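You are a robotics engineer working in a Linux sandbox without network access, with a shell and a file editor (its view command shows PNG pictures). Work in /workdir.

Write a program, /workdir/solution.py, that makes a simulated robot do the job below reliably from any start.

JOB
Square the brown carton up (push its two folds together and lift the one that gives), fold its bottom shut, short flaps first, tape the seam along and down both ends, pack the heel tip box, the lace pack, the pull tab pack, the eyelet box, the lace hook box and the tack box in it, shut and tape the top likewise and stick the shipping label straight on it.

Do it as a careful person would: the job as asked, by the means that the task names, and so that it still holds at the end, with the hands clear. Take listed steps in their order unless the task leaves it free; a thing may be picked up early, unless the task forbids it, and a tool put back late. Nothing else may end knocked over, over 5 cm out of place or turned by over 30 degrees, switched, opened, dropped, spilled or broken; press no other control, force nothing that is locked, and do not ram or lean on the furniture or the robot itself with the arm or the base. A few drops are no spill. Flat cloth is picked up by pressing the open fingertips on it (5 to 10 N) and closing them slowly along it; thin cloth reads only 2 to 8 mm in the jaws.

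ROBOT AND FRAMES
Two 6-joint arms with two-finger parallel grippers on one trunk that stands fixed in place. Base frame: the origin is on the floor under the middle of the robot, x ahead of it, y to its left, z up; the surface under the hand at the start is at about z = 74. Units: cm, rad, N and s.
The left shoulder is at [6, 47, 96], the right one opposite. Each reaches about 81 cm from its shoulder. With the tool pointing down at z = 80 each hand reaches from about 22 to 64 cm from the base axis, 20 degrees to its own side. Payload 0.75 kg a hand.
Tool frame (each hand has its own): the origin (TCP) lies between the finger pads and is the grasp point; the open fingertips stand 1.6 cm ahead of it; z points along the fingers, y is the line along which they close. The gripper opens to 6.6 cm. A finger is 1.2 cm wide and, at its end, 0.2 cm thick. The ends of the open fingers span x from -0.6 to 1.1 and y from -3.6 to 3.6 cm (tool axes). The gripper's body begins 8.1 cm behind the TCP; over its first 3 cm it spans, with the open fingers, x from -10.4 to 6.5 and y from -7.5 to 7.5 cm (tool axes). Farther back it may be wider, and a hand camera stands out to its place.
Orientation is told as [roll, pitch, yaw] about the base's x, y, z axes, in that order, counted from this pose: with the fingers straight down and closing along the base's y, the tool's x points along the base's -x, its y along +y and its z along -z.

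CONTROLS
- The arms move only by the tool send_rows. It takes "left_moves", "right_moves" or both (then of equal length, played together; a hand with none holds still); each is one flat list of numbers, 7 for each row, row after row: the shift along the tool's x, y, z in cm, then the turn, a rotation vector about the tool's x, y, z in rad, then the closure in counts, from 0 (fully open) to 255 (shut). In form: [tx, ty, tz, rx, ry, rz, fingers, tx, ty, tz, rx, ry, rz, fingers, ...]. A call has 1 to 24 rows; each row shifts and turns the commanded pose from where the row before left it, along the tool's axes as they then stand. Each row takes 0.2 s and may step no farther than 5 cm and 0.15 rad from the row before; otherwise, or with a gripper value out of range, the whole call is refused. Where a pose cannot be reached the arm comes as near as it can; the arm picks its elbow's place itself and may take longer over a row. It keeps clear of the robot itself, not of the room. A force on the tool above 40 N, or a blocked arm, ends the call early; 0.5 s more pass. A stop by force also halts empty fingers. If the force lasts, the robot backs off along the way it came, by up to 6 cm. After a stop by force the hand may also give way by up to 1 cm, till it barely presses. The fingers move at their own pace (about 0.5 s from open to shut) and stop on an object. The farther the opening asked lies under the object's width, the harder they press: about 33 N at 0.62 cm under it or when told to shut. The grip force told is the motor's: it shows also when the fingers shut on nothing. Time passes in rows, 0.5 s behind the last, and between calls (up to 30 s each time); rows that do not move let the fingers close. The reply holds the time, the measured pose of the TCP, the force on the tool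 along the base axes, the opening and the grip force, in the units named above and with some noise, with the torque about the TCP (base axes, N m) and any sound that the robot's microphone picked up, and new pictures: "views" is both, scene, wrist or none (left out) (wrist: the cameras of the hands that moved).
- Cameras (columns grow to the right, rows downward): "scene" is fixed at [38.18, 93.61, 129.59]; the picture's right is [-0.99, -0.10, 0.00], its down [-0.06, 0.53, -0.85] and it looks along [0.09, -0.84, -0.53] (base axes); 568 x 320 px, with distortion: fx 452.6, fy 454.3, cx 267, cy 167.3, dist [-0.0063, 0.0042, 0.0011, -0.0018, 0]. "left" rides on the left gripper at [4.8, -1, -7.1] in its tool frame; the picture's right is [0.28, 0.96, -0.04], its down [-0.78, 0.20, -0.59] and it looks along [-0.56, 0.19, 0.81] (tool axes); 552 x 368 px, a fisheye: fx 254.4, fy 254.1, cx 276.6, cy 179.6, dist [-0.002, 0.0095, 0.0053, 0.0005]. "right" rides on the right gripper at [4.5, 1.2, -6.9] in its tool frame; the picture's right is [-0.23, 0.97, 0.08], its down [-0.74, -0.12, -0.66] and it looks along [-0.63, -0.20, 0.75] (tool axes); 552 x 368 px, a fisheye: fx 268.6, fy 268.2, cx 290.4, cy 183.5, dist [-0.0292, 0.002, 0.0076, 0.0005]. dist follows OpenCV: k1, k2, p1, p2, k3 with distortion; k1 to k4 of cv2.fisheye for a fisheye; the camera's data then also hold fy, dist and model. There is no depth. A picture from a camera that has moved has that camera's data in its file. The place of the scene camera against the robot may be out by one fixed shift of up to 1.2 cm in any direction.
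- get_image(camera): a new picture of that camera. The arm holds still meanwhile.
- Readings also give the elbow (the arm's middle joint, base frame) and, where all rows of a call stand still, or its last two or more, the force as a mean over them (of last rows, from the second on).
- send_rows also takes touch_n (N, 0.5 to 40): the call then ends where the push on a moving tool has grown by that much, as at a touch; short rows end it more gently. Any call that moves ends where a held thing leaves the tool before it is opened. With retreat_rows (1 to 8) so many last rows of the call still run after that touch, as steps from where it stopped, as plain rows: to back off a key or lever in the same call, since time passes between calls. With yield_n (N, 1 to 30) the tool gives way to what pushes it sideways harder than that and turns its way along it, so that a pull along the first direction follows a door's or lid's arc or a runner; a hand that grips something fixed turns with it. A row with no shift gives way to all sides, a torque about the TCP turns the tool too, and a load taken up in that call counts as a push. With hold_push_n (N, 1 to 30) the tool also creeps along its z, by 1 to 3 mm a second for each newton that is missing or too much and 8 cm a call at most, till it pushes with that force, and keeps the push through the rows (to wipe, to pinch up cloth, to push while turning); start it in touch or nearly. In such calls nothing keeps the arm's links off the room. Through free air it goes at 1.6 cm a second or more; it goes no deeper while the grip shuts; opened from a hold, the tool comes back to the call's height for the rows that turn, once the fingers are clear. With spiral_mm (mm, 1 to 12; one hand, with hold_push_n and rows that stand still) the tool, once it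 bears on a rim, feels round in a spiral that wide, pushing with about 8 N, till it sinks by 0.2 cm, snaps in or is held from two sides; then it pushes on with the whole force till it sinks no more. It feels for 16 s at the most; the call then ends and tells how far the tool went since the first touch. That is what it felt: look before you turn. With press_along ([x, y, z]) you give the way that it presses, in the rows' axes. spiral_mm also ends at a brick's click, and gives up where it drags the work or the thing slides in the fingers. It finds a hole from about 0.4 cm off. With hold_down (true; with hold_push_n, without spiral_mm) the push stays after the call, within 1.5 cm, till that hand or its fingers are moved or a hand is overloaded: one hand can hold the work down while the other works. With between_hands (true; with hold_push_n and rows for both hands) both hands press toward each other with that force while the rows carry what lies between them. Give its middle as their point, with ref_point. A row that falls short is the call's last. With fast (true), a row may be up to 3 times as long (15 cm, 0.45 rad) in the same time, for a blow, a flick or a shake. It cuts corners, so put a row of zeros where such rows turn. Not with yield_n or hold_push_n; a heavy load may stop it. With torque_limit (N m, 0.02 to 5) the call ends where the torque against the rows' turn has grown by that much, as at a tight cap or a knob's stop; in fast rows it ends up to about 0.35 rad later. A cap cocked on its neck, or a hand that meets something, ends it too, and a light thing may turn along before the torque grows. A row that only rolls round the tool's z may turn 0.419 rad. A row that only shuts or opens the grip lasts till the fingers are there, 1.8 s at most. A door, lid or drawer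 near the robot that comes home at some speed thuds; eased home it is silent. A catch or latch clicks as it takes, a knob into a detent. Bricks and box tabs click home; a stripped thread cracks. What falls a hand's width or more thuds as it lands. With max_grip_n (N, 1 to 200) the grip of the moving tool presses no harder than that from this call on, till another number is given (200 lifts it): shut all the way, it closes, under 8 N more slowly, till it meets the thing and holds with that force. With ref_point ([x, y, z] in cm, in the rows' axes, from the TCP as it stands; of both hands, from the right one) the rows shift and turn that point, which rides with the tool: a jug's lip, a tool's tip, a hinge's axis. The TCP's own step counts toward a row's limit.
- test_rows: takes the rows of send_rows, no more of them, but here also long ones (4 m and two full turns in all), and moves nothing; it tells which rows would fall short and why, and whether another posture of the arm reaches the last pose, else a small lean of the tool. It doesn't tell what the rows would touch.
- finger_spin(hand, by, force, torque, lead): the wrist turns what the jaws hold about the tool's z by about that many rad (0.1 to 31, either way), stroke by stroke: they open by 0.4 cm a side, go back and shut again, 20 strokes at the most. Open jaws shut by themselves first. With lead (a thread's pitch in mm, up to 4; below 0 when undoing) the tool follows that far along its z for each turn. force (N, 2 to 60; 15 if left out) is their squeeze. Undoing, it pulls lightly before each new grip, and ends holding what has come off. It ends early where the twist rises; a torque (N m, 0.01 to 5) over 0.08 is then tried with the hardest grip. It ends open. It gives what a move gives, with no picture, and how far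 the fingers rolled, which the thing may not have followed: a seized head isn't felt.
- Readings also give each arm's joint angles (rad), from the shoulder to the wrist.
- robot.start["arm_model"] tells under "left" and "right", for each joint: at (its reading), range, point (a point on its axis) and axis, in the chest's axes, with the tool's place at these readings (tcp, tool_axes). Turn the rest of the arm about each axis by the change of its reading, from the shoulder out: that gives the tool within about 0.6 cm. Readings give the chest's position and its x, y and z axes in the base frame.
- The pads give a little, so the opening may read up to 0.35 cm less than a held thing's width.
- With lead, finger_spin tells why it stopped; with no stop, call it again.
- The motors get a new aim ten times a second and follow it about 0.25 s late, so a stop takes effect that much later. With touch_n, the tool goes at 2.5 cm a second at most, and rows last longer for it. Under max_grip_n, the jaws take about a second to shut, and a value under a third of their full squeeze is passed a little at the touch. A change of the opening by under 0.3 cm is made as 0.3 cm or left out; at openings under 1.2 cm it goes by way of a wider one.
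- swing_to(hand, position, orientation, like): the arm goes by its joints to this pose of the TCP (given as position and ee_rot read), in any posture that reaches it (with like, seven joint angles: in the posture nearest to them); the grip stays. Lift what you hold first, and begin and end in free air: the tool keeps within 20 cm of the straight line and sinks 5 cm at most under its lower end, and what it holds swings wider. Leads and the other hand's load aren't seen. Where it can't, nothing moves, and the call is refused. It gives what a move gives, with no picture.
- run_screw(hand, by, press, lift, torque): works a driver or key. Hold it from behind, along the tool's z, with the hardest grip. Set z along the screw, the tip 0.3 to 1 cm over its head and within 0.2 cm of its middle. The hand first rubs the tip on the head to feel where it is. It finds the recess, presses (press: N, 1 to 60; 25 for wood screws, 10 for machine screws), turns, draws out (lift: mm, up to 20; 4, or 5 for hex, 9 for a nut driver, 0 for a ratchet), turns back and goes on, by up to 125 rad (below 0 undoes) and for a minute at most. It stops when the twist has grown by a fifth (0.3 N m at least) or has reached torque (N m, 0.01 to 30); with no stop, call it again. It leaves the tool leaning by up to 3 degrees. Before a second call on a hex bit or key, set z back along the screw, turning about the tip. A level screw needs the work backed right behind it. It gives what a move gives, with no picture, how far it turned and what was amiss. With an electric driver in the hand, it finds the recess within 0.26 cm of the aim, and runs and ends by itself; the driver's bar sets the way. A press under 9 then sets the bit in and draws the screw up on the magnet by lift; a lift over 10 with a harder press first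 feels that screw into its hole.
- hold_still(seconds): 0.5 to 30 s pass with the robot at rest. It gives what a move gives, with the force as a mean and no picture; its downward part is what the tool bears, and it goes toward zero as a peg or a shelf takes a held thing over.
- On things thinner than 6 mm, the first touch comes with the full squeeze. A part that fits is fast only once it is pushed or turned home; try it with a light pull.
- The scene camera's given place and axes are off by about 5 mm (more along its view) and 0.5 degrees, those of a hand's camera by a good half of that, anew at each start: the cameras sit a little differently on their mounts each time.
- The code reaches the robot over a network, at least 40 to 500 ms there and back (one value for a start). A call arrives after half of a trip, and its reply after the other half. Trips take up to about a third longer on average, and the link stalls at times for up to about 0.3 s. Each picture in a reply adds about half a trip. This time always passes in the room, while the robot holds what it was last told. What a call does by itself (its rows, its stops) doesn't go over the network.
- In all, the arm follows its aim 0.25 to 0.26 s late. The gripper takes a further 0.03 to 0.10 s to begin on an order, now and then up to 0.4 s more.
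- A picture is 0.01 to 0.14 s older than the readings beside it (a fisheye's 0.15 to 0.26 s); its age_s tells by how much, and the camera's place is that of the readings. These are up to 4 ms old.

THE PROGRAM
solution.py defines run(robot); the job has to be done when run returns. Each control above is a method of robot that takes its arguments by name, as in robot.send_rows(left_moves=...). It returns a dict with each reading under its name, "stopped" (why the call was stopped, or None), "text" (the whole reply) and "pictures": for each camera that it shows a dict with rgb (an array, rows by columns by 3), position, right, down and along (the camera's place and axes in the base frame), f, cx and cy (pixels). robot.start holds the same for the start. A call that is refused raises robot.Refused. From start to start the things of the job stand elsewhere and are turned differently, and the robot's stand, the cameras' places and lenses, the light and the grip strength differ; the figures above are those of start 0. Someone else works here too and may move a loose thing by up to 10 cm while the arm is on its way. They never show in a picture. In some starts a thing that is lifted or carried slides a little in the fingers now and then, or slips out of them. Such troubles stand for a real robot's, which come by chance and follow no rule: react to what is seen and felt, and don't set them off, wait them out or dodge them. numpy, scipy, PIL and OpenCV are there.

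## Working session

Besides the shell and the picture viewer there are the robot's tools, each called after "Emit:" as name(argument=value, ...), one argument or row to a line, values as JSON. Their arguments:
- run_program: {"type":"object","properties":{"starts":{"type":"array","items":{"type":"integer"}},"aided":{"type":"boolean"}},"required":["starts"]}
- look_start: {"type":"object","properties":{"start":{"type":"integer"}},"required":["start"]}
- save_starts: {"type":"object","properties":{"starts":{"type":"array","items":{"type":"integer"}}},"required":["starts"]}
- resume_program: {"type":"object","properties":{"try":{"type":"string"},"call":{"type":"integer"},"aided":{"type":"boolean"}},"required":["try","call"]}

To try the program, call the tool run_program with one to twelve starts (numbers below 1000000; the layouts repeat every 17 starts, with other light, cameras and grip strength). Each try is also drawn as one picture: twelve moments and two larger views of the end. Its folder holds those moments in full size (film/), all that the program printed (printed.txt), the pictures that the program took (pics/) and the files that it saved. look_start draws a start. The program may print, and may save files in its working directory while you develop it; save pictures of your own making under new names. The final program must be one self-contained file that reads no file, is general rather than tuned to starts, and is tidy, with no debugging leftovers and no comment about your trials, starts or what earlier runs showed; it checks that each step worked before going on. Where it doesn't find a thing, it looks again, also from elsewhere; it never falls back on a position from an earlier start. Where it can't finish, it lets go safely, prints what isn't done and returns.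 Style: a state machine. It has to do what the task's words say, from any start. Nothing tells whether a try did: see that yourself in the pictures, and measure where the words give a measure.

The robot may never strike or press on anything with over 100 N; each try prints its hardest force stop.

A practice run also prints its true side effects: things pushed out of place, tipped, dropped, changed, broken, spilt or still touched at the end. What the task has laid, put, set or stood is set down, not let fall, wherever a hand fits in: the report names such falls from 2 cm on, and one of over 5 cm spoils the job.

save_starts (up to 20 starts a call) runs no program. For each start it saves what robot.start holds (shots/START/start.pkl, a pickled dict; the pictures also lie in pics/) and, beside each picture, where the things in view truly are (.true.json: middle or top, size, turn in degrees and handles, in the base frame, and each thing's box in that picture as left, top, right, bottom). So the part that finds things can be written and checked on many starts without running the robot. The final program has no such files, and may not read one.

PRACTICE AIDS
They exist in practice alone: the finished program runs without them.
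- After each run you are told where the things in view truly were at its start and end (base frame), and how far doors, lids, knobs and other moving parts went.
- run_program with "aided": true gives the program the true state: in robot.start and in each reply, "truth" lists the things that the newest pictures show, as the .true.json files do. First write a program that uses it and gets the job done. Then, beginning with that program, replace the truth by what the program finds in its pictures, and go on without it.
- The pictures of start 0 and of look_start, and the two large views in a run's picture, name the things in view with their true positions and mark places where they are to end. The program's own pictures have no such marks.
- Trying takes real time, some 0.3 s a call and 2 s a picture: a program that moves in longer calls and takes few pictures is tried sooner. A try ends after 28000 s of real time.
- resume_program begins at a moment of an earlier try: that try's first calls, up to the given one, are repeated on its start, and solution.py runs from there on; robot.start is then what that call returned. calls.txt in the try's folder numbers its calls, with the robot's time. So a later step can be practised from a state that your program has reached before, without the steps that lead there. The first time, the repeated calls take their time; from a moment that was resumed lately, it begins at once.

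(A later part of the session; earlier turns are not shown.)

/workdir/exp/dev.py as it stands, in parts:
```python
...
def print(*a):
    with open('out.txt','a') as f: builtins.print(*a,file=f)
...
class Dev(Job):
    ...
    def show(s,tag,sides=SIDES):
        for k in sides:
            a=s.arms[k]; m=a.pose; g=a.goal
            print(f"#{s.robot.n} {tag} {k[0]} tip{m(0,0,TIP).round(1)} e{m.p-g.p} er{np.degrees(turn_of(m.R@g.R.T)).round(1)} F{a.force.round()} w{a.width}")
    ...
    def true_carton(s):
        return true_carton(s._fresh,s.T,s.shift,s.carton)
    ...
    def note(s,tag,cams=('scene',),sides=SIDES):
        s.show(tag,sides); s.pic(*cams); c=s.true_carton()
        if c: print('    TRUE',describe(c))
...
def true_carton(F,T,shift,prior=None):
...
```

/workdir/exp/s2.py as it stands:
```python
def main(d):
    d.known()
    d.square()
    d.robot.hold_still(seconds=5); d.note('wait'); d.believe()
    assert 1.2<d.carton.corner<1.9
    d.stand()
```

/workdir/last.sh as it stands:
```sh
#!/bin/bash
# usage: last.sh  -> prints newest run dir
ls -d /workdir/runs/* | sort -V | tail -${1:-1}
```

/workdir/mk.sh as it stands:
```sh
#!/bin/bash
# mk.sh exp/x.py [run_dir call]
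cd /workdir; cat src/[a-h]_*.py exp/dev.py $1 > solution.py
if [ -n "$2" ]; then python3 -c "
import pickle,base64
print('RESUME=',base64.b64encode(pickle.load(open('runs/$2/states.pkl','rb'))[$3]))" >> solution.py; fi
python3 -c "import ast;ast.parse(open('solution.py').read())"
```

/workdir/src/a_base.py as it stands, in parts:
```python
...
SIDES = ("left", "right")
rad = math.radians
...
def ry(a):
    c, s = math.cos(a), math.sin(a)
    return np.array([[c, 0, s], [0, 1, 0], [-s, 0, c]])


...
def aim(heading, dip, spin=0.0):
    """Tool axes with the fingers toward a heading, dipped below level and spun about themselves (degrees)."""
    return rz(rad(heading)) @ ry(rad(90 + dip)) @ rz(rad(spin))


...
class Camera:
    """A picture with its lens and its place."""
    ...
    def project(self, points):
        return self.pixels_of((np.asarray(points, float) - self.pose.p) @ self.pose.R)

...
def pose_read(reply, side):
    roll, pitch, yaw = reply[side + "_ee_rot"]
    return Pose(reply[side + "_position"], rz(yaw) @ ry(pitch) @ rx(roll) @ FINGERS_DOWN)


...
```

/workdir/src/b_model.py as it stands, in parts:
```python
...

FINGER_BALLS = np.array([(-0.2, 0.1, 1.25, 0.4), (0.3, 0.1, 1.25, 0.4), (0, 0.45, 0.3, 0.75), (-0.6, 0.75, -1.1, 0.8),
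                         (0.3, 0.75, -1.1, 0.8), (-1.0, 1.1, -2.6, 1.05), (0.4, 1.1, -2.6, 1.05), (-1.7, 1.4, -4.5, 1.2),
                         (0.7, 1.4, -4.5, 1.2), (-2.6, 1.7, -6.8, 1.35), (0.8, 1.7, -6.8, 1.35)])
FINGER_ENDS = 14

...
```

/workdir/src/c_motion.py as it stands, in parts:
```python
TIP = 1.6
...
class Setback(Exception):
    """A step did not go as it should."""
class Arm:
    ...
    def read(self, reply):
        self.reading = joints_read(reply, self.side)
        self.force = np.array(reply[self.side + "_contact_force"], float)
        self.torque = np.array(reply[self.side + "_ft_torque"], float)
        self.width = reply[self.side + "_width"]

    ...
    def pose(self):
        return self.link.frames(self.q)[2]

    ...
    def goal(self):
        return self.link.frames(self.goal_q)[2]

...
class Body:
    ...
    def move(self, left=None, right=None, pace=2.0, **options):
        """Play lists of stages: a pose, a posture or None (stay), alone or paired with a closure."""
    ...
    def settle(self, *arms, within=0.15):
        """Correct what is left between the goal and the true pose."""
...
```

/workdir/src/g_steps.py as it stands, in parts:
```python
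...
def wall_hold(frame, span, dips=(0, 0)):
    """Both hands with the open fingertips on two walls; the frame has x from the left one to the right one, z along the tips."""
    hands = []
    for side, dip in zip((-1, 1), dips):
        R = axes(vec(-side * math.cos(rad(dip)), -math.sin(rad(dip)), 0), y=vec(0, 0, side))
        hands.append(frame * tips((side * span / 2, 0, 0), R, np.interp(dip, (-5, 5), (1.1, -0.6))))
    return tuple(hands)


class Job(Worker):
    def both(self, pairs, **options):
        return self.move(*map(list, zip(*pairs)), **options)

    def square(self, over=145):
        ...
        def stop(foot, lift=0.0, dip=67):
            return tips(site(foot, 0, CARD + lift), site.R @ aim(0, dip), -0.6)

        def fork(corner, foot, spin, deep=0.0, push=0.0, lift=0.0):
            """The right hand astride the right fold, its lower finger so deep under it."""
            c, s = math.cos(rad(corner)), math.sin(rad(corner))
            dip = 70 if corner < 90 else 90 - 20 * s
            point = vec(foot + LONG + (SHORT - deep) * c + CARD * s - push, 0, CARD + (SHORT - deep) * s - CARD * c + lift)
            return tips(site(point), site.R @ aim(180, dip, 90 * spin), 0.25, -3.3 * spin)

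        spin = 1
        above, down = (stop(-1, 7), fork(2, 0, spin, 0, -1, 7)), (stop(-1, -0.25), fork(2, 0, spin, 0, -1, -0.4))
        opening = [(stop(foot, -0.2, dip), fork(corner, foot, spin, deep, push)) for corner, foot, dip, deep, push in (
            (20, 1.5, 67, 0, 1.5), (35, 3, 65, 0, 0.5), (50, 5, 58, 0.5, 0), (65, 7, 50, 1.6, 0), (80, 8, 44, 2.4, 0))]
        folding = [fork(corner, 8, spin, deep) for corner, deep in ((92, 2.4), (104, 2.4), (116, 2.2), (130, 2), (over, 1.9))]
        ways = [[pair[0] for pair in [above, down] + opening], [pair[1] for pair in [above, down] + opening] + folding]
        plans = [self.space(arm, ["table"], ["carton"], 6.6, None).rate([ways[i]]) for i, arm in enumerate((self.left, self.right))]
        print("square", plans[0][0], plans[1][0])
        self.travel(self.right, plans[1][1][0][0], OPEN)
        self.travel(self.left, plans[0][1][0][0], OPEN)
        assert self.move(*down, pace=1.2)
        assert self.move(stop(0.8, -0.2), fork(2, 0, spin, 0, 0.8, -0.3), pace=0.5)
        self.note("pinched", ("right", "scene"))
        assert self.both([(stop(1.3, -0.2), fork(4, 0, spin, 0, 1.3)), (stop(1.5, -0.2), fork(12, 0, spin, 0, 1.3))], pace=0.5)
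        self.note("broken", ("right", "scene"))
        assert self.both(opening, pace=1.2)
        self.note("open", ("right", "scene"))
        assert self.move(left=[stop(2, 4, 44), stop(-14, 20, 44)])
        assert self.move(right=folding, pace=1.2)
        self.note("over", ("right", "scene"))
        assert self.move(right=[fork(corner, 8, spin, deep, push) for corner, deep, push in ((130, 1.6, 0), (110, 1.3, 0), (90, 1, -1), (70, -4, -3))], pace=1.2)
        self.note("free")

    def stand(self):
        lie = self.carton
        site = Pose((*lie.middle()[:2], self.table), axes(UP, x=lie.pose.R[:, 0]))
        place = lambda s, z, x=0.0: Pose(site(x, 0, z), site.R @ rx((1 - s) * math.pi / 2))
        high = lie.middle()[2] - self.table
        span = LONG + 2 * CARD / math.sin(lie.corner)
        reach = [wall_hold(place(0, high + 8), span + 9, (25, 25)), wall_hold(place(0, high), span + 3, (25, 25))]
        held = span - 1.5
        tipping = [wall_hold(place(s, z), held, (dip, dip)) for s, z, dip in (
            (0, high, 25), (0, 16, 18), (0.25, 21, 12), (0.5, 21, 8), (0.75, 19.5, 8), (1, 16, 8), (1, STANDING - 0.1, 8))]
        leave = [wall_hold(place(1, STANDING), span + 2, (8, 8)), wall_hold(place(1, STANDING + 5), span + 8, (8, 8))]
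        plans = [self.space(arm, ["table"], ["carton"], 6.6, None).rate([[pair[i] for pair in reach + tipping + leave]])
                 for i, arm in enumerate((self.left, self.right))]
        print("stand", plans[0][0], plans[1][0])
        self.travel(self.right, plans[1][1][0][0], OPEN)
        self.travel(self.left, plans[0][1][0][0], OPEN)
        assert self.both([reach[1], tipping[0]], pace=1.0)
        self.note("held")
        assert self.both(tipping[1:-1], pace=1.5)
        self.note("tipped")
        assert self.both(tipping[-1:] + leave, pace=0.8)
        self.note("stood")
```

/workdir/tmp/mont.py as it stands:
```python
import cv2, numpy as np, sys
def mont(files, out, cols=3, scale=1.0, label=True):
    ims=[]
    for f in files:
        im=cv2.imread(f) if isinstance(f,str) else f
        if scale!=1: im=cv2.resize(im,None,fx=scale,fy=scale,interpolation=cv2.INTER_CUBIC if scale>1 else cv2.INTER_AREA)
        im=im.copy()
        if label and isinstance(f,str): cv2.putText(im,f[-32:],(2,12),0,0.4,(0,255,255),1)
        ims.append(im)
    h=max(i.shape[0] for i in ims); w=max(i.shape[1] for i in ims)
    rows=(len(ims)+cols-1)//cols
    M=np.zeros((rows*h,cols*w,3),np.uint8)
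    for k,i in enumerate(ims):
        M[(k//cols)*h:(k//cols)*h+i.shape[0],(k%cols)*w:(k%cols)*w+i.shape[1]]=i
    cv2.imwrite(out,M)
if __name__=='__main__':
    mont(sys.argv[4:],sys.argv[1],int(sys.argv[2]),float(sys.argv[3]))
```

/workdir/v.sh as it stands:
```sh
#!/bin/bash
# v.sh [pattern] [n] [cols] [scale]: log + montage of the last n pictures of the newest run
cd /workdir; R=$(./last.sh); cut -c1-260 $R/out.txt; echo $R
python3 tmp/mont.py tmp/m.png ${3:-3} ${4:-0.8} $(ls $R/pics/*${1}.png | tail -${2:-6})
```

```bash
cd /workdir; cut -c1-150 $(./last.sh)/out.txt | grep -v '^\['
```

```text
#6 a1 down l tip[41.8 23.8 74. ] e[-0.1   0.09  0.06] er[ 0.1  0.1 -0.2] F[-2.  3.  7.] w6.6
#6 a1 down r tip[ 43.5 -20.3  75.5] e[0.28 0.53 1.  ] er[ 1.  -0.2 -0.6] F[-11.  -0.  17.] w6.6
a1 1.5 True corner 2.0 tilt -0.019 F [-11.   7.   4.] [ 9.  4. -9.] lag 0.06
a1 2.3 True corner 2.0 tilt 0.0 F [-12.   8.   4.] [-4. -2. -3.] lag 0.08
a1 3.1 True corner 2.0 tilt 0.0 F [-11.   8.   4.] [-10.  -5.   5.] lag 0.14
a1 3.9 True corner 2.0 tilt 0.0 F [-12.   8.   4.] [-9. -5.  6.] lag 0.0
   TXT 20 stopped in row 4 (right hand): the force on the tool passed its limit at 40 N (the readings are from after the stop); the commanded pose is 
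#22 a5 down l tip[41.6 21.3 74.1] e[0. 0. 0.] er[-0.  -0.  -0.2] F[ 5. -3. -2.] w6.6
#22 a5 down r tip[ 44.7 -22.9  77.7] e[0. 0. 0.] er[0. 0. 0.] F[ 1.  1. -0.] w6.6
   TXT 23 stopped in row 8 (right hand): the force on the tool passed its limit at 40 N (the readings are from after the stop); the commanded pose is 
a5 1.5 True corner 2.0 tilt 0.0 F [-11.   7.   6.] [ 5. -1. 14.] lag -0.01
a5 2.3 True corner 2.0 tilt 0.0 F [-12.   8.   4.] [-4. -2. 13.] lag -0.02
a5 3.1 True corner 2.0 tilt 0.0 F [-9.  6.  5.] [-4. -7. 15.] lag 0.26
a5 3.9 True corner 2.0 tilt 0.0 F [-12.   8.   4.] [-6. -8. 13.] lag 0.3
#38 a6 down l tip[41.5 19.3 74.1] e[-0.12 -0.04  0.12] er[ 0.1  0.3 -0.3] F[-7.  4.  7.] w6.6
#38 a6 down r tip[ 43.9 -25.1  74.5] e[0.04 0.13 0.12] er[ 0.1 -0.1  0.3] F[-10.  -2.   5.] w6.6
a6 1.5 True corner 2.0 tilt 0.03 F [-13.  14.   8.] [ -0.  -5. -11.] lag 1.02
a6 2.3 True corner 2.0 tilt 0.03 F [-15.  19.  11.] [ -2. -11.  -3.] lag 1.79
a6 3.1 True corner 2.0 tilt 0.034 F [-15.  21.  11.] [-11. -18.   5.] lag 2.56
a6 3.9 True corner 2.0 tilt 0.029 F [-18.  26.  14.] [-11. -22.   6.] lag 3.39
#52 c1 down l tip[41.6 19.4 74. ] e[-0.21  0.21  0.03] er[ 0.1  0.3 -0. ] F[-10.   6.   9.] w6.57
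#52 c1 down r tip[ 44.9 -25.2  76. ] e[0.8  0.07 1.49] er[ 0.6 -1.1 -0.9] F[-10.  -4.  24.] w6.6
c1 1.5 True corner 2.0 tilt 0.0 F [-12.   8.   5.] [  8.   3. -10.] lag 0.09
c1 2.3 True corner 2.0 tilt 0.0 F [-11.   8.   4.] [-4. -2. -4.] lag 0.06
c1 3.1 True corner 2.0 tilt 0.0 F [-12.   9.   4.] [-8. -5.  3.] lag 0.16
c1 3.9 True corner 2.0 tilt 0.0 F [-12.   8.   4.] [-6. -1.  5.] lag -0.13
#66 d1 down l tip[41.8 16.3 74. ] e[-0.06  0.11  0.13] er[ 0.1  0.  -0.1] F[-3.  3.  6.] w6.6
#66 d1 down r tip[ 44.6 -28.3  75.5] e[0.58 0.04 1.07] er[ 0.2 -1.  -0.3] F[-13.  -3.  19.] w6.6
d1 1.5 True corner 2.0 tilt 0.0 F [-12.   9.   4.] [ 11.   3. -10.] lag 0.01
d1 2.3 True corner 2.0 tilt 0.0 F [-13.  11.   3.] [-3. -2. -4.] lag 0.02
d1 3.1 True corner 2.0 tilt 0.0 F [-12.  12.   3.] [-0. -2. -2.] lag 0.08
d1 3.9 True corner 2.0 tilt 0.0 F [-13.  11.   3.] [-7. -3.  2.] lag 0.0
#80 a2 down l tip[41.9 14.2 74. ] e[0.15 0.01 0.1 ] er[-0.3 -0.3 -0.4] F[ 4. -2. 12.] w6.6
#80 a2 down r tip[ 44.2 -26.6  75.3] e[-0.09  0.1   0.18] er[-0.  -0.2  0.3] F[ 1. -1.  6.] w6.57
a2 1.5 True corner 2.0 tilt 0.029 F [-14.  16.   7.] [  0.  -4. -10.] lag 1.21
a2 2.3 True corner 2.0 tilt 0.029 F [-15.  20.  10.] [ 1. -9. -3.] lag 1.93
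a2 3.1 True corner 2.0 tilt 0.032 F [-17.  24.  11.] [-11. -17.   3.] lag 2.73
a2 3.9 True corner 2.0 tilt 0.03 F [-19.  29.  15.] [-11. -20.   5.] lag 3.54
#94 a3 down l tip[42.1 14.2 74.3] e[ 0.2  -0.06  0.33] er[-0.2 -0.2  0.1] F[-2.  1.  5.] w6.6
#94 a3 down r tip[ 44.4 -26.8  76.2] e[ 0.16 -0.11  0.02] er[-0.1 -0.1  0.2] F[1. 1. 4.] w6.6
a3 1.5 True corner 2.0 tilt 0.03 F [-13.  17.   7.] [ -2.  -6. -10.] lag 1.37
a3 2.3 True corner 2.0 tilt 0.03 F [-15.  19.   8.] [ -5. -11.  -3.] lag 2.09
a3 3.1 True corner 6.4 tilt -0.002 F [-18.  23.   9.] [-10. -15.   3.] lag 2.78
#106 a4 down l tip[42.2 14.2 74. ] e[0.12 0.15 0.08] er[-0.   0.   0.2] F[-4.  3.  6.] w6.6
#106 a4 down r tip[ 44.7 -26.4  75.3] e[0.36 0.25 1.34] er[ 0.6 -0.9  0.6] F[-4. -3. 23.] w6.51
a4 1.5 True corner 2.0 tilt -0.025 F [-10.   9.   6.] [-1. -1. -8.] lag 0.15
a4 2.3 True corner 2.0 tilt -0.034 F [-12.  10.   3.] [-11.  -7.   1.] lag -0.03
a4 3.1 True corner 2.0 tilt -0.034 F [-12.  11.   3.] [-11.  -8.   2.] lag -0.12
a4 3.9 True corner 2.0 tilt -0.034 F [-13.  12.   3.] [-12.  -8.   2.] lag 0.08
   TXT 121 stopped in row 4 (right hand): the force on the tool passed its limit at 40 N (the readings are from after the stop); the commanded pose is
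#123 b1 down l tip[43.7  9.3 74.8] e[-0.01 -0.03  0.01] er[-0.1  0.1  0.1] F[ 7. -6. -2.] w6.6
#123 b1 down r tip[ 46.1 -34.3  78.3] e[0. 0. 0.] er[-0.  -0.1  0.1] F[ 3. -2. -2.] w6.6
b1 1.5 True corner 2.0 tilt 0.0 F [-9.  9.  5.] [10.  1. -8.] lag -0.15
b1 2.3 True corner 2.0 tilt 0.0 F [-13.  12.   7.] [12. -1. -8.] lag 0.07
b1 3.1 True corner 2.0 tilt 0.0 F [-13.  12.   5.] [ 7. -1. -6.] lag -0.14
b1 3.9 True corner 2.0 tilt 0.0 F [-11.  12.   6.] [ 3. -2. -5.] lag 0.04
```

```bash
cd /workdir; cat > tmp/tipshape.py <<'EOF'
exec(open('/workdir/src/a_base.py').read())
import pickle
P=pickle.load(open('/workdir/runs/025_start0/pics.pkl','rb'))
st=pickle.load(open('/workdir/shots/0/start.pkl','rb'))
out=[]
for side in SIDES:
    cam=Camera(st['pictures'][side]); T=pose_read(st,side)
    for y in (-3.3,3.3):
        xs,zs=np.meshgrid(np.linspace(-3,3,300),np.linspace(3,-4,350))
        uv=cam.project(T(np.stack([xs,np.full_like(xs,y),zs],-1))).astype('f4')
        im=cv2.remap(cam.rgb,uv[...,0],uv[...,1],cv2.INTER_CUBIC)[...,::-1]
        im=(255*(im/255.)**0.5).astype('u1').copy()
        for x in (-0.6,0,1.1): cv2.line(im,(int((x+3)*50),0),(int((x+3)*50),60),(0,0,255),1)
        cv2.line(im,(0,70),(60,70),(0,0,255),1);cv2.line(im,(0,150),(40,150),(0,0,255),1)
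        out.append(im)
cv2.imwrite('/workdir/tmp/m.png',np.hstack(out))
EOF
python3 tmp/tipshape.py
```

```text
(no output)
```

View /workdir/tmp/m.png

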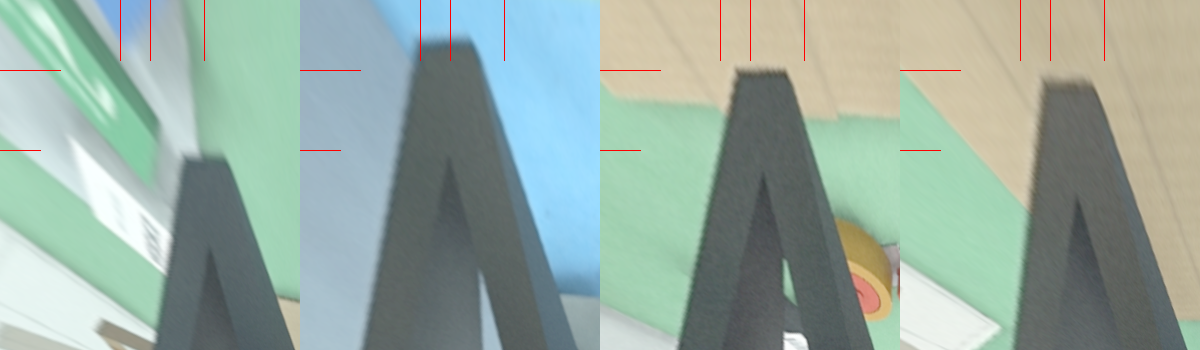

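```bash
cd /workdir; python3 - <<'EOF'
s=open('src/b_model.py').read()
a=s.index('FINGER_BALLS');b=s.index('FINGER_ENDS')
s=s[:a]+'''FINGER_BALLS = np.array([(0.0, 0.15, 1.25, 0.35), (0.5, 0.15, 1.25, 0.35), (0.25, 0.45, 0.3, 0.8), (-0.5, 0.75, -1.1, 0.8),
                         (0.8, 0.75, -1.1, 0.8), (-0.8, 1.1, -2.6, 1.05), (1.0, 1.1, -2.6, 1.05), (-1.4, 1.4, -4.5, 1.2),
                         (1.3, 1.4, -4.5, 1.2), (-2.2, 1.7, -6.8, 1.35), (1.2, 1.7, -6.8, 1.35)])
'''+s[b:]
open('src/b_model.py','w').write(s)
s=open('src/g_steps.py').read()
s=s.replace("(1.1, -0.6)","(0.75, -0.25)").replace("aim(0, dip), -0.6)","aim(0, dip), -0.25)")
s=s.replace("fork(2, 0, spin, 0, -1, -0.4)","fork(2, 0, spin, 0, -1, 0.45)").replace("fork(2, 0, spin, 0, 0.8, -0.3)","fork(2, 0, spin, 0, 0.8, 0.45)")
s=s.replace("fork(4, 0, spin, 0, 1.3)","fork(4, 0, spin, 0, 1.0, 0.8)").replace("fork(12, 0, spin, 0, 1.3)","fork(10, 0, spin, 0, 1.0, 0.8)").replace("stop(1.3, -0.2)","stop(1.1, -0.2)")
s=s.replace('print("square", plans[0][0], plans[1][0])','print("square", plans[0][0], plans[1][0]); assert plans[0][0] + plans[1][0] < 8')
s=s.replace('print("stand", plans[0][0], plans[1][0])','print("stand", plans[0][0], plans[1][0]); assert plans[0][0] + plans[1][0] < 8')
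s=s.replace("dip = 70 if corner < 90 else 90 - 20 * s","dip, roll = np.interp(corner, (90, 140), (70, 76)), np.interp(corner, (40, 130), (0, 30))")
s=s.replace("site.R @ aim(180, dip, 90 * spin), 0.25","site.R @ aim(180, dip, 90 * spin) @ ry(-spin * rad(roll)), 0.25")
s=s.replace('        self.note("pinched", ("right", "scene"))\n','').replace('self.note("broken", ("right", "scene"))','self.note("broken"); assert self.true_carton().corner > 0.08')
open('src/g_steps.py','w').write(s)
exec(open('/workdir/src/a_base.py').read())
print((aim(180,70,90)@ry(-rad(30))).round(2))
EOF
./mk.sh exp/s2.py
```

```text
[[-0.17 -0.94 -0.3 ]
 [-0.87  0.    0.5 ]
 [-0.47  0.34 -0.81]]
```

Emit:
run_program(
  starts=[0],
  aided=true,
)

```text
start 0: the program ran to its end; ended at 13 s after 8 calls; force stops 0; side effects: order carton left is still touched; picture: runs/027_start0/film.png
truly, at the start (base frame, cm): brown carton middle [41.6, 9.6, 74.2], turned -88.0 degrees; heel tip box middle [66.9, 41.7, 76.5], turned 143.0 degrees; brown carton inside top [37.1, 9.5, 82.9], turned -88.0 degrees; lace pack middle [59.4, 33.4, 75.9], turned 64.0 degrees; pull tab pack middle [72.6, 34.2, 75.8], turned 44.0 degrees; eyelet box middle [52.0, 36.4, 76.2], turned 74.0 degrees; lace hook box middle [63.9, 26.4, 76.2], turned 145.0 degrees; tack box middle [59.4, 44.3, 76.1], turned 78.0 degrees; shipping label middle [62.0, -42.8, 81.6], turned -89.0 degrees; brown carton back bottom flap middle [32.7, -7.7, 75.2], turned to 0.0 degrees (shut 90.0, open 0.0); brown carton front bottom flap middle [32.2, 9.3, 74.2], turned to 0.0 degrees (shut 90.0, open 0.0); brown carton left bottom flap middle [32.5, 12.8, 74.9], turned to 0.0 degrees (shut 90.0, open 0.0);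 brown carton back wall middle [42.1, -7.4, 75.2], turned to 178.0 degrees (shut 90.0, open 0.0); brown carton left wall middle [41.5, 13.1, 74.9], turned to 2.0 degrees (shut 90.0, open 0.0); brown carton back top flap middle [51.5, -7.1, 75.2], turned to 0.0 degrees (shut 90.0, open 0.0); brown carton front top flap middle [51.0, 9.9, 74.2], turned to 0.0 degrees (shut 90.0, open 0.0)
truly, at the end (base frame, cm): brown carton middle [41.6, 8.0, 74.2], turned -88.0 degrees; heel tip box middle [66.9, 41.7, 76.5], turned 143.0 degrees; lace pack middle [59.4, 33.4, 75.9], turned 64.0 degrees; pull tab pack middle [72.6, 34.2, 75.8], turned 44.0 degrees; eyelet box middle [52.0, 36.4, 76.2], turned 74.0 degrees; lace hook box middle [63.9, 26.4, 76.2], turned 145.0 degrees; tack box middle [59.4, 44.3, 76.1], turned 78.0 degrees; shipping label middle [62.0, -42.8, 81.6], turned -89.0 degrees; brown carton back wall middle [42.2, -9.0, 75.2], turned to 178.0 degrees (shut 90.0, open 0.0); brown carton left wall middle [41.4, 11.5, 74.9], turned to 2.0 degrees (shut 90.0, open 0.0); brown carton back top flap middle [51.6, -8.6, 75.2], turned to 0.0 degrees (shut 90.0, open 0.0); brown carton left top flap middle [50.4, 11.9, 74.9], turned to 0.0 degrees (shut 90.0, open 0.0); brown carton back bottom flap middle [32.9, -9.4, 75.2], turned to 0.0 degrees (shut 90.0, open 0.0); brown carton left bottom flap middle [32.4, 11.1, 74.9], turned to 0.0 degrees (shut 90.0, open 0.0); brown carton front top flap middle [50.9, 8.4, 74.2], turned to 0.0 degrees (shut 90.0, open 0.0); brown carton front bottom flap middle [32.2, 7.6, 74.2], turned to 0.0 degrees (shut 90.0, open 0.0)
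truly, parts that move: brown carton back bottom flap turns from 90 (shut) to 0 (open) degrees: 0 at the start, 0 to 0 on the way, 0 at the end; brown carton front bottom flap turns from 90 (shut) to 0 (open) degrees: 0 at the start, 0 to 0 on the way, 0 at the end; brown carton left bottom flap turns from 90 (shut) to 0 (open) degrees: 0 at the start, 0 to 0 on the way, 0 at the end; brown carton back wall turns from 90 (shut) to 0 (open) degrees: 178 at the start, 178 to 178 on the way, 178 at the end; brown carton left wall turns from 90 (shut) to 0 (open) degrees: 2 at the start, 2 to 2 on the way, 2 at the end; brown carton back top flap turns from 90 (shut) to 0 (open) degrees: 0 at the start, 0 to 0 on the way, 0 at the end; brown carton front top flap turns from 90 (shut) to 0 (open) degrees: 0 at the start, 0 to 0 on the way, 0 at the end; brown carton left top flap turns from 90 (shut) to 0 (open) degrees: 0 at the start, 0 to 0 on the way, 0 at the end
```

```bash
cd /workdir; ./v.sh "" 10 4 0.65
```

```text
square [0.18] [0.28]
#7 broken l tip[42.1 20.3 74.3] e[ 0.16 -0.02  0.16] er[-0.1 -0.3  0. ] F[-8.  6.  7.] w6.6
#7 broken r tip[ 43.5 -15.1  78.9] e[ 0.04 -0.03 -0.11] er[-0.2  0.1 -0.1] F[-1. -1. -8.] w6.6
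    TRUE mid[42.6 -0.5 74.8] x[ 0.04 -1.    0.  ] z[1.   0.04 0.  ] corner 2.0 flaps[0 0 0 0 0 0 0 0]
Traceback (most recent call last):
  File "solution.py", line 901, in run
    try: main(d)
         ~~~~^^^
  File "solution.py", line 907, in main
    d.square()
    ~~~~~~~~^^
  File "solution.py", line 762, in square
    self.note("broken"); assert self.true_carton().corner > 0.08
                                ^^^^^^^^^^^^^^^^^^^^^^^^^^^^^^^^
AssertionError

/workdir/runs/027_start0
```

View /workdir/tmp/m.png

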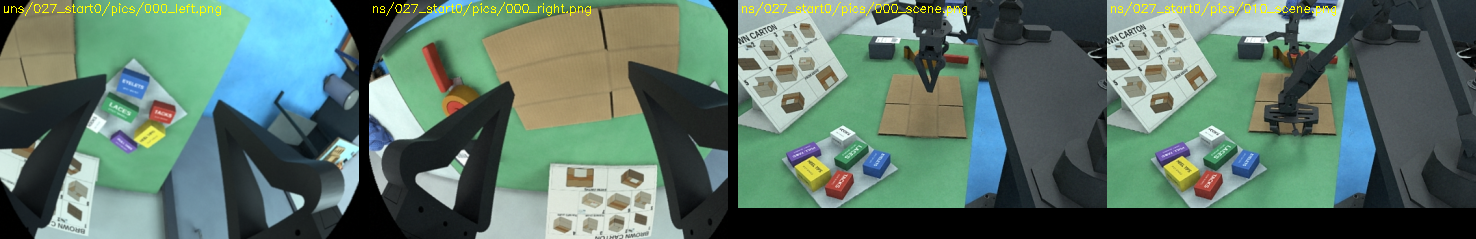

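```bash
cd /workdir; python3 - <<'EOF'
s=open('src/g_steps.py').read()
a=s.index('        assert self.move(*down, pace=1.2)');b=s.index('        self.note("open"')
s=s[:a]+'''        lag = lambda: (self.right.pose.p - self.right.goal.p - self.left.pose.p + self.left.goal.p) @ site.R[:, 0]
        assert self.move(down[0], fork(0, 0, spin, 0, -1.3, -0.5), pace=1.2)
        floor = self.right.pose(0.25, -3.3 * spin, TIP)[2] - self.table
        print("floor", floor)
        for high, push in ((0.8, 1.2), (0.55, 1.6), (1.0, 1.6)):
            assert self.move(stop(-1, -0.3), fork(0, 0, spin, 0, -1, floor + high), pace=1.2)
            self.settle(self.right, within=0.1)
            self.show("up")
            assert self.move(stop(push, -0.3), fork(0, 0, spin, 0, push, floor + high), pace=0.5)
            self.show("pinch %.2f" % lag())
            if lag() < 0.7:
                continue
            rising = [(stop(push, -0.3), fork(corner, 0, spin, 0, push, floor + 0.8)) for corner in (3, 10)] + opening[:2]
            assert self.both(rising[:1], pace=0.5)
            self.note("rise")
            assert self.both(rising[1:], pace=0.8)
            self.note("given %.2f" % lag())
            if lag() < 1.2:
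                break
            assert self.both(rising[::-1])
        assert self.both(opening[2:], pace=1.2)
'''+s[b:]
open('src/g_steps.py','w').write(s)
EOF
./mk.sh exp/s2.py
```

```text
(no output)
```

Emit:
run_program(
  starts=[0],
  aided=true,
)

```text
start 0: the program ran to its end; ended at 45 s after 34 calls; force stops 1, the hardest at 40 N; side effects: order carton is still touched; order carton right is still touched; order carton back is still touched; order carton left is still touched; picture: runs/028_start0/film.png
truly, at the start (base frame, cm): brown carton middle [41.6, 9.6, 74.2], turned -88.0 degrees; heel tip box middle [66.9, 41.7, 76.5], turned 143.0 degrees; brown carton inside top [37.1, 9.5, 82.9], turned -88.0 degrees; lace pack middle [59.4, 33.4, 75.9], turned 64.0 degrees; pull tab pack middle [72.6, 34.2, 75.8], turned 44.0 degrees; eyelet box middle [52.0, 36.4, 76.2], turned 74.0 degrees; lace hook box middle [63.9, 26.4, 76.2], turned 145.0 degrees; tack box middle [59.4, 44.3, 76.1], turned 78.0 degrees; shipping label middle [62.0, -42.8, 81.6], turned -89.0 degrees; brown carton back bottom flap middle [32.7, -7.7, 75.2], turned to 0.0 degrees (shut 90.0, open 0.0); brown carton front bottom flap middle [32.2, 9.3, 74.2], turned to 0.0 degrees (shut 90.0, open 0.0); brown carton left bottom flap middle [32.5, 12.8, 74.9], turned to 0.0 degrees (shut 90.0, open 0.0); brown carton back wall middle [42.1, -7.4, 75.2], turned to 178.0 degrees (shut 90.0, open 0.0); brown carton left wall middle [41.5, 13.1, 74.9], turned to 2.0 degrees (shut 90.0, open 0.0); brown carton back top flap middle [51.5, -7.1, 75.2], turned to 0.0 degrees (shut 90.0, open 0.0); brown carton front top flap middle [51.0, 9.9, 74.2],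 turned to 0.0 degrees (shut 90.0, open 0.0)
truly, at the end (base frame, cm): brown carton middle [42.3, 7.7, 74.6], turned -87.0 degrees; heel tip box middle [66.9, 41.7, 76.5], turned 143.0 degrees; lace pack middle [59.4, 33.4, 75.9], turned 64.0 degrees; pull tab pack middle [72.6, 34.2, 75.8], turned 44.0 degrees; eyelet box middle [52.0, 36.4, 76.2], turned 74.0 degrees; lace hook box middle [63.9, 26.4, 76.2], turned 145.0 degrees; tack box middle [59.4, 44.3, 76.1], turned 78.0 degrees; shipping label middle [62.0, -42.8, 81.6], turned -89.0 degrees; brown carton left wall middle [42.2, 11.9, 77.8], turned to 20.3 degrees (shut 90.0, open 0.0); brown carton back wall middle [43.2, -8.0, 81.2], turned to 159.7 degrees (shut 90.0, open 0.0); brown carton right top flap middle [52.3, -11.8, 77.8], turned to -0.0 degrees (shut 90.0, open 0.0); brown carton right bottom flap middle [34.4, -12.6, 78.0], turned to 0.1 degrees (shut 90.0, open 0.0); brown carton left top flap middle [51.1, 12.3, 77.8], turned to 0.0 degrees (shut 90.0, open 0.0); brown carton left bottom flap middle [33.2, 11.5, 77.9], turned to 0.0 degrees (shut 90.0, open 0.0); brown carton back top flap middle [52.6, -7.6, 81.1], turned to 0.0 degrees (shut 90.0, open 0.0); brown carton back bottom flap middle [33.8, -8.5, 81.3], turned to 0.0 degrees (shut 90.0, open 0.0)
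truly, parts that move: brown carton back bottom flap turns from 90 (shut) to 0 (open) degrees: 0 at the start, 0 to 0 on the way, 0 at the end; brown carton front bottom flap turns from 90 (shut) to 0 (open) degrees: 0 at the start, 0 to 0.2 on the way, 0.2 at the end; brown carton left bottom flap turns from 90 (shut) to 0 (open) degrees: 0 at the start, 0 to 0 on the way, 0 at the end; brown carton back wall turns from 90 (shut) to 0 (open) degrees: 178 at the start, 153.9 to 178 on the way, 159.7 at the end; brown carton left wall turns from 90 (shut) to 0 (open) degrees: 2 at the start, 2 to 26.1 on the way, 20.3 at the end; brown carton back top flap turns from 90 (shut) to 0 (open) degrees: 0 at the start, 0 to 0 on the way, 0 at the end; brown carton front top flap turns from 90 (shut) to 0 (open) degrees: 0 at the start, 0 to 0 on the way, 0 at the end; brown carton left top flap turns from 90 (shut) to 0 (open) degrees: 0 at the start, 0 to 0 on the way, 0 at the end
```

```bash
cd /workdir; ./v.sh "" 8 4 0.65
```

```text
square [0.18] [0.28]
floor -0.052646349736150455
#8 up l tip[41.8 22.9 74.3] e[-0.05  0.02  0.18] er[-0.1 -0.2 -0.2] F[-1.  3. 10.] w6.6
#8 up r tip[ 43.5 -17.3  76. ] e[-0.06 -0.02  0.05] er[-0.  -0.1  0.2] F[14.  7. -7.] w6.6
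#9 pinch 2.44 l tip[42.4 22.  74.3] e[0.47 1.31 0.19] er[ 0.5 -0.3  0.3] F[-18.  24.  18.] w6.6
#9 pinch 2.44 r tip[ 43.9 -16.2  76. ] e[ 0.39 -1.14  0.05] er[-0.7 -0.4 -0.6] F[-14. -19.   9.] w6.6
#10 rise l tip[42.5 21.9 74.3] e[0.56 1.22 0.25] er[ 0.4 -0.5  0.1] F[-14.  20.  17.] w6.6
#10 rise r tip[ 43.8 -16.3  76.2] e[ 0.31 -1.21 -0.65] er[-1.  -0.1 -0.4] F[  1.  -9. -10.] w6.6
    TRUE mid[42.6  1.1 74.9] x[ 0.04 -1.   -0.01] z[1.   0.04 0.  ] corner 2.8 flaps[0 0 0 0 0 0 0 0]
#12 given 2.31 l tip[42.8 20.2 74.4] e[0.75 1.38 0.19] er[ 0.8 -0.9  0.2] F[-14.  22.  15.] w6.6
#12 given 2.31 r tip[ 44.  -16.9  84.9] e[ 0.46 -0.94 -0.17] er[-0.6 -0.5 -0.3] F[ 0. -7. -7.] w6.6
    TRUE mid[42.8 -0.  79.2] x[ 0.04 -0.98  0.19] z[1.   0.04 0.01] corner 4.8 flaps[0 0 0 0 0 0 0 0]
#15 up l tip[42.1 22.5 74.3] e[ 0.2  -0.33  0.23] er[-0.4 -0.2  0.5] F[10. -8. -6.] w6.6
#15 up r tip[ 43.5 -17.3  75.8] e[-0.05 -0.05  0.04] er[-0.  -0.3 -0.1] F[5. 3. 2.] w6.6
#16 pinch 3.22 l tip[42.5 22.  74.3] e[0.49 1.73 0.2 ] er[ 0.8 -0.2  0.3] F[-20.  29.  18.] w6.6
#16 pinch 3.22 r tip[ 43.9 -16.2  75.7] e[ 0.5  -1.5  -0.04] er[-0.9 -0.2 -0.5] F[-16. -23.   8.] w6.6
#17 rise l tip[42.6 21.9 74.3] e[0.57 1.59 0.25] er[ 0.7 -0.4  0.3] F[-15.  23.  16.] w6.6
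#17 rise r tip[ 44.  -16.3  76.3] e[ 0.57 -1.58 -0.59] er[-1.5  0.2 -0.7] F[  0. -12.  -9.] w6.6
    TRUE mid[42.9  1.1 75.1] x[ 0.04 -1.   -0.  ] z[1.   0.04 0.  ] corner 3.9 flaps[0 0 0 0 0 0 0 0]
#19 given 2.01 l tip[42.7 19.9 74.4] e[0.64 1.08 0.24] er[ 0.7 -0.9 -0.1] F[-13.  19.  14.] w6.6
#19 given 2.01 r tip[ 43.9 -16.9  84.9] e[ 0.37 -0.94 -0.14] er[-0.8 -0.2 -0.6] F[-1. -7. -8.] w6.6
    TRUE mid[42.9 -0.1 79.4] x[ 0.04 -0.99  0.12] z[1.   0.04 0.01] corner 15.6 flaps[0 0 0 0 0 0 0 0]
#25 up l tip[41.9 22.6 74.3] e[ 0.01 -0.25  0.21] er[-0.3 -0.   0.5] F[12. -8. -7.] w6.6
#25 up r tip[ 43.5 -17.2  76.4] e[-0.03 -0.    0.19] er[ 0.2  0.1 -0.1] F[-7. -4.  5.] w6.6
#26 pinch 3.19 l tip[42.5 21.8 74.3] e[0.47 1.58 0.21] er[ 0.7 -0.2  0.7] F[-21.  27.  18.] w6.6
#26 pinch 3.19 r tip[ 44.1 -16.3  75.9] e[ 0.64 -1.6  -0.28] er[-1.2 -0.3 -0. ] F[-15. -24.   9.] w6.6
#27 rise l tip[42.5 21.7 74.3] e[0.48 1.48 0.21] er[ 0.7 -0.3  0.6] F[-17.  25.  16.] w6.6
#27 rise r tip[ 44.1 -16.3  76. ] e[ 0.67 -1.62 -0.84] er[-1.5 -0.  -0. ] F[ -1. -14.  -9.] w6.6
    TRUE mid[43.   1.  74.9] x[ 0.05 -1.   -0.  ] z[1.   0.05 0.  ] corner 2.3 flaps[0 0 0 0 0 0 0 0]
#29 given 1.44 l tip[42.6 19.7 74.4] e[0.52 0.84 0.25] er[ 0.3 -0.6  0.4] F[-11.  16.  12.] w6.6
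#29 given 1.44 r tip[ 43.9 -16.5  84.6] e[ 0.39 -0.6  -0.49] er[-0.7  0.  -0. ] F[-1. -4. -8.] w6.6
    TRUE mid[43.  -0.1 79.2] x[ 0.05 -1.    0.04] z[1.   0.05 0.01] corner 26.1 flaps[0 0 0 0 0 0 0 0]
   TXT 32 stopped in row 7 (left hand): the force on the tool passed its limit at 40 N (the readings are from after the stop); the commanded pose is now the measured one
Traceback (most recent call last):
  File "solution.py", line 917, in run
    try: main(d)
         ~~~~^^^
  File "solution.py", line 923, in main
    d.square()
    ~~~~~~~~^^
  File "solution.py", line 779, in square
    assert self.both(opening[2:], pace=1.2)
           ~~~~~~~~~^^^^^^^^^^^^^^^^^^^^^^^
AssertionError

/workdir/runs/028_start0
```

View /workdir/tmp/m.png

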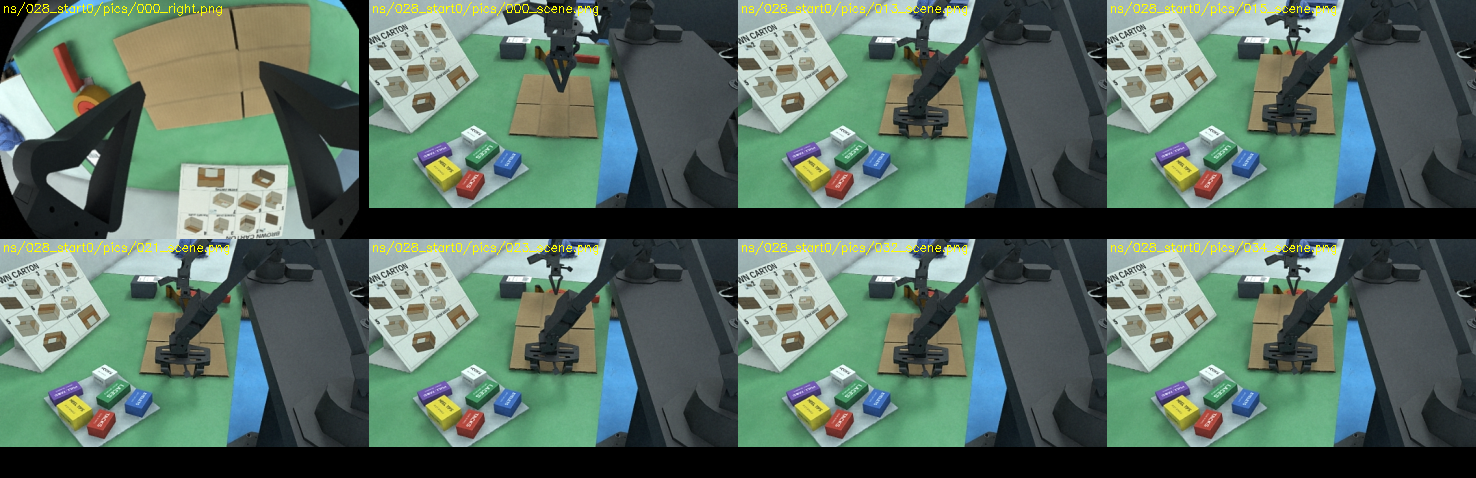

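```bash
cd /workdir; python3 - <<'EOF'
s=open('src/g_steps.py').read()
s=s.replace("(20, 1.5, 67, 0, 1.5), (35, 3, 65, 0, 0.5), (50, 5, 58, 0.5, 0), (65, 7, 50, 1.6, 0), (80, 8, 44, 2.4, 0))]",
"(20, 0, 67, 0, 3.5), (35, 0, 65, 0, 2.4), (50, 2, 58, 0.5, 1.2), (65, 6, 50, 1.6, 0.7), (80, 8, 44, 2.4, 0.4))]")
s=s.replace("for high, push in ((0.8, 1.2), (0.55, 1.6), (1.0, 1.6)):","for high, push in ((0.75, 3.8), (0.5, 4.4), (1.0, 4.4)):")
s=s.replace("self.move(stop(-1, -0.3), fork(0, 0, spin, 0, -1, floor + high), pace=1.2)","self.move(stop(0, -0.3), fork(0, 0, spin, 0, -1, floor + high), pace=1.2)")
s=s.replace("self.move(stop(push, -0.3), fork(0, 0, spin, 0, push, floor + high), pace=0.5)","self.move(right=fork(0, 0, spin, 0, 2.4, floor + high), pace=0.6)")
s=s.replace("rising = [(stop(push, -0.3), fork(corner, 0, spin, 0, push, floor + 0.8)) for corner in (3, 10)]","rising = [(stop(0, -0.3), fork(corner, 0, spin, 0, push - less, floor + 0.8)) for corner, less in ((3, 0.8), (10, 0))]")
s=s.replace("if lag() < 1.2:","if lag() < 3.1:").replace('            self.show("up")\n','')
s=s.replace("            assert self.both(rising[::-1])\n","            assert self.both(rising[::-1])\n        else:\n            raise Setback('no')\n")
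open('src/g_steps.py','w').write(s)
EOF
./mk.sh exp/s2.py
```

```text
(no output)
```

Emit:
run_program(
  starts=[0],
  aided=true,
)

```text
start 0: the program ran to its end; ended at 41 s after 25 calls; force stops 0; side effects: none; picture: runs/029_start0/film.png
truly, at the start (base frame, cm): brown carton middle [41.6, 9.6, 74.2], turned -88.0 degrees; heel tip box middle [66.9, 41.7, 76.5], turned 143.0 degrees; brown carton inside top [37.1, 9.5, 82.9], turned -88.0 degrees; lace pack middle [59.4, 33.4, 75.9], turned 64.0 degrees; pull tab pack middle [72.6, 34.2, 75.8], turned 44.0 degrees; eyelet box middle [52.0, 36.4, 76.2], turned 74.0 degrees; lace hook box middle [63.9, 26.4, 76.2], turned 145.0 degrees; tack box middle [59.4, 44.3, 76.1], turned 78.0 degrees; shipping label middle [62.0, -42.8, 81.6], turned -89.0 degrees; brown carton back bottom flap middle [32.7, -7.7, 75.2], turned to 0.0 degrees (shut 90.0, open 0.0); brown carton front bottom flap middle [32.2, 9.3, 74.2], turned to 0.0 degrees (shut 90.0, open 0.0); brown carton left bottom flap middle [32.5, 12.8, 74.9], turned to 0.0 degrees (shut 90.0, open 0.0); brown carton back wall middle [42.1, -7.4, 75.2], turned to 178.0 degrees (shut 90.0, open 0.0); brown carton left wall middle [41.5, 13.1, 74.9], turned to 2.0 degrees (shut 90.0, open 0.0); brown carton back top flap middle [51.5, -7.1, 75.2], turned to 0.0 degrees (shut 90.0, open 0.0); brown carton front top flap middle [51.0, 9.9, 74.2], turned to 0.0 degrees (shut 90.0, open 0.0)
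truly, at the end (base frame, cm): brown carton middle [40.6, 10.9, 74.2], turned -88.0 degrees; heel tip box middle [66.9, 41.7, 76.5], turned 143.0 degrees; brown carton inside top [36.2, 10.7, 82.9], turned -88.0 degrees; lace pack middle [59.4, 33.4, 75.9], turned 64.0 degrees; pull tab pack middle [72.6, 34.2, 75.8], turned 44.0 degrees; eyelet box middle [52.0, 36.4, 76.2], turned 74.0 degrees; lace hook box middle [63.9, 26.4, 76.2], turned 145.0 degrees; tack box middle [59.4, 44.3, 76.1], turned 78.0 degrees; shipping label middle [62.0, -42.8, 81.6], turned -89.0 degrees; brown carton back wall middle [41.3, -5.4, 79.5], turned to 163.4 degrees (shut 90.0, open 0.0); brown carton right wall middle [41.4, -9.3, 76.7], turned to 16.6 degrees (shut 90.0, open 0.0); brown carton back top flap middle [50.6, -5.0, 79.4], turned to 0.2 degrees (shut 90.0, open 0.0); brown carton right top flap middle [50.4, -9.0, 76.6], turned to -0.1 degrees (shut 90.0, open 0.0); brown carton back bottom flap middle [31.9, -5.8, 79.5], turned to 0.1 degrees (shut 90.0, open 0.0); brown carton right bottom flap middle [32.4, -9.7, 76.7], turned to 0.3 degrees (shut 90.0, open 0.0); red tape gun middle [39.4, -33.4, 76.9], turned -7.0 degrees
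truly, parts that move: brown carton back bottom flap turns from 90 (shut) to 0 (open) degrees: 0 at the start, 0 to 0.1 on the way, 0.1 at the end; brown carton front bottom flap turns from 90 (shut) to 0 (open) degrees: 0 at the start, 0 to 0 on the way, 0 at the end; brown carton left bottom flap turns from 90 (shut) to 0 (open) degrees: 0 at the start, 0 to 0 on the way, -0 at the end; brown carton back wall turns from 90 (shut) to 0 (open) degrees: 178 at the start, 101.7 to 178 on the way, 163.4 at the end; brown carton left wall turns from 90 (shut) to 0 (open) degrees: 2 at the start, 2 to 78.3 on the way, 16.6 at the end; brown carton back top flap turns from 90 (shut) to 0 (open) degrees: 0 at the start, 0 to 0.2 on the way, 0.2 at the end; brown carton front top flap turns from 90 (shut) to 0 (open) degrees: 0 at the start, 0 to 0.6 on the way, 0.6 at the end; brown carton left top flap turns from 90 (shut) to 0 (open) degrees: 0 at the start, 0 to 0.3 on the way, 0.3 at the end
```

```bash
cd /workdir; ./v.sh "" 8 4 0.65
```

```text
square [0.18] [0.28]
floor -0.03749193534679307
#10 pinch 2.46 l tip[42.2 22.4 74.3] e[0.23 0.51 0.17] er[0.2 0.  0.7] F[-12.  13.  12.] w6.6
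#10 pinch 2.46 r tip[ 44.3 -15.8  75.9] e[ 0.84 -1.93 -0.07] er[-1.  -0.4 -0.8] F[-16. -27.  11.] w6.6
#11 rise l tip[42.2 22.4 74.3] e[0.23 0.51 0.17] er[0.2 0.  0.7] F[-13.  14.  14.] w6.6
#11 rise r tip[ 44.2 -15.7  76. ] e[ 0.8 -2.4 -0.9] er[-1.8 -0.2 -0.5] F[ -3. -21.  -7.] w6.6
    TRUE mid[42.7  1.6 74.9] x[ 0.05 -1.   -0.01] z[ 1.    0.05 -0.  ] corner 2.5 flaps[0 0 0 0 0 0 0 0]
#13 given 2.31 l tip[42.4 22.9 74.4] e[0.51 1.07 0.18] er[ 0.3 -0.2  0.9] F[ 2. 11. 12.] w6.6
#13 given 2.31 r tip[ 44.3 -12.2  85.2] e[ 0.92 -1.22  0.17] er[-0.6 -1.1 -0.3] F[  1. -12.  -3.] w6.6
    TRUE mid[42.9  3.6 79.5] x[ 0.06 -1.   -0.01] z[1.   0.06 0.01] corner 35.5 flaps[0 0 0 0 0 0 0 0]
#15 open l tip[43.2 15.1 74.7] e[1.   1.34 0.58] er[ 0.2 -1.2  1. ] F[-11.  24.  18.] w6.6
#15 open r tip[ 44.1 -10.2  92.4] e[ 0.76 -0.45  2.36] er[ 1.5 -2.7  0.2] F[ 4. -4. 13.] w6.6
    TRUE mid[43.3  0.8 83.1] x[ 0.04 -1.   -0.03] z[1.   0.04 0.  ] corner 78.3 flaps[0 0 0 0 0 0 0 0]
#19 over l tip[41.3 36.  94.2] e[-0.1   0.24 -0.06] er[-0.   0.2  0.2] F[ 1. -2. -9.] w6.6
#19 over r tip[42.6  4.9 84.8] e[-0.17 -0.07  0.4 ] er[ 0.5 -0.3  0.4] F[ -9. -18.   1.] w6.6
    TRUE mid[41.7  2.8 76.9] x[ 0.04 -1.    0.  ] z[ 1.    0.04 -0.  ] corner 16.6 flaps[0 0 0 0 1 0 0 0]
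#22 free l tip[41.3 36.  94.2] e[-0.1   0.24 -0.06] er[-0.   0.2  0.2] F[ 1. -2. -9.] w6.6
#22 free r tip[ 43.6 -17.8  95.1] e[ 0.01 -0.04 -0.13] er[ 0.4 -0.3  0.4] F[11.  8. -1.] w6.6
    TRUE mid[41.7  2.8 76.9] x[ 0.04 -1.    0.  ] z[ 1.    0.04 -0.  ] corner 16.6 flaps[0 0 0 0 1 0 0 0]
#24 wait l tip[41.3 36.  94.2] e[-0.1   0.24 -0.06] er[-0.   0.2  0.2] F[ 1. -2. -9.] w6.6
#24 wait r tip[ 43.6 -17.8  95.1] e[ 0.01 -0.04 -0.13] er[ 0.4 -0.3  0.4] F[11.  8. -1.] w6.6
    TRUE mid[41.7  2.8 76.9] x[ 0.04 -1.    0.  ] z[ 1.    0.04 -0.  ] corner 16.6 flaps[0 0 0 0 1 0 0 0]
Traceback (most recent call last):
  File "solution.py", line 918, in run
    try: main(d)
         ~~~~^^^
  File "solution.py", line 926, in main
    assert 1.2<d.carton.corner<1.9
           ^^^^^^^^^^^^^^^^^^^^^^^
AssertionError

/workdir/runs/029_start0
```

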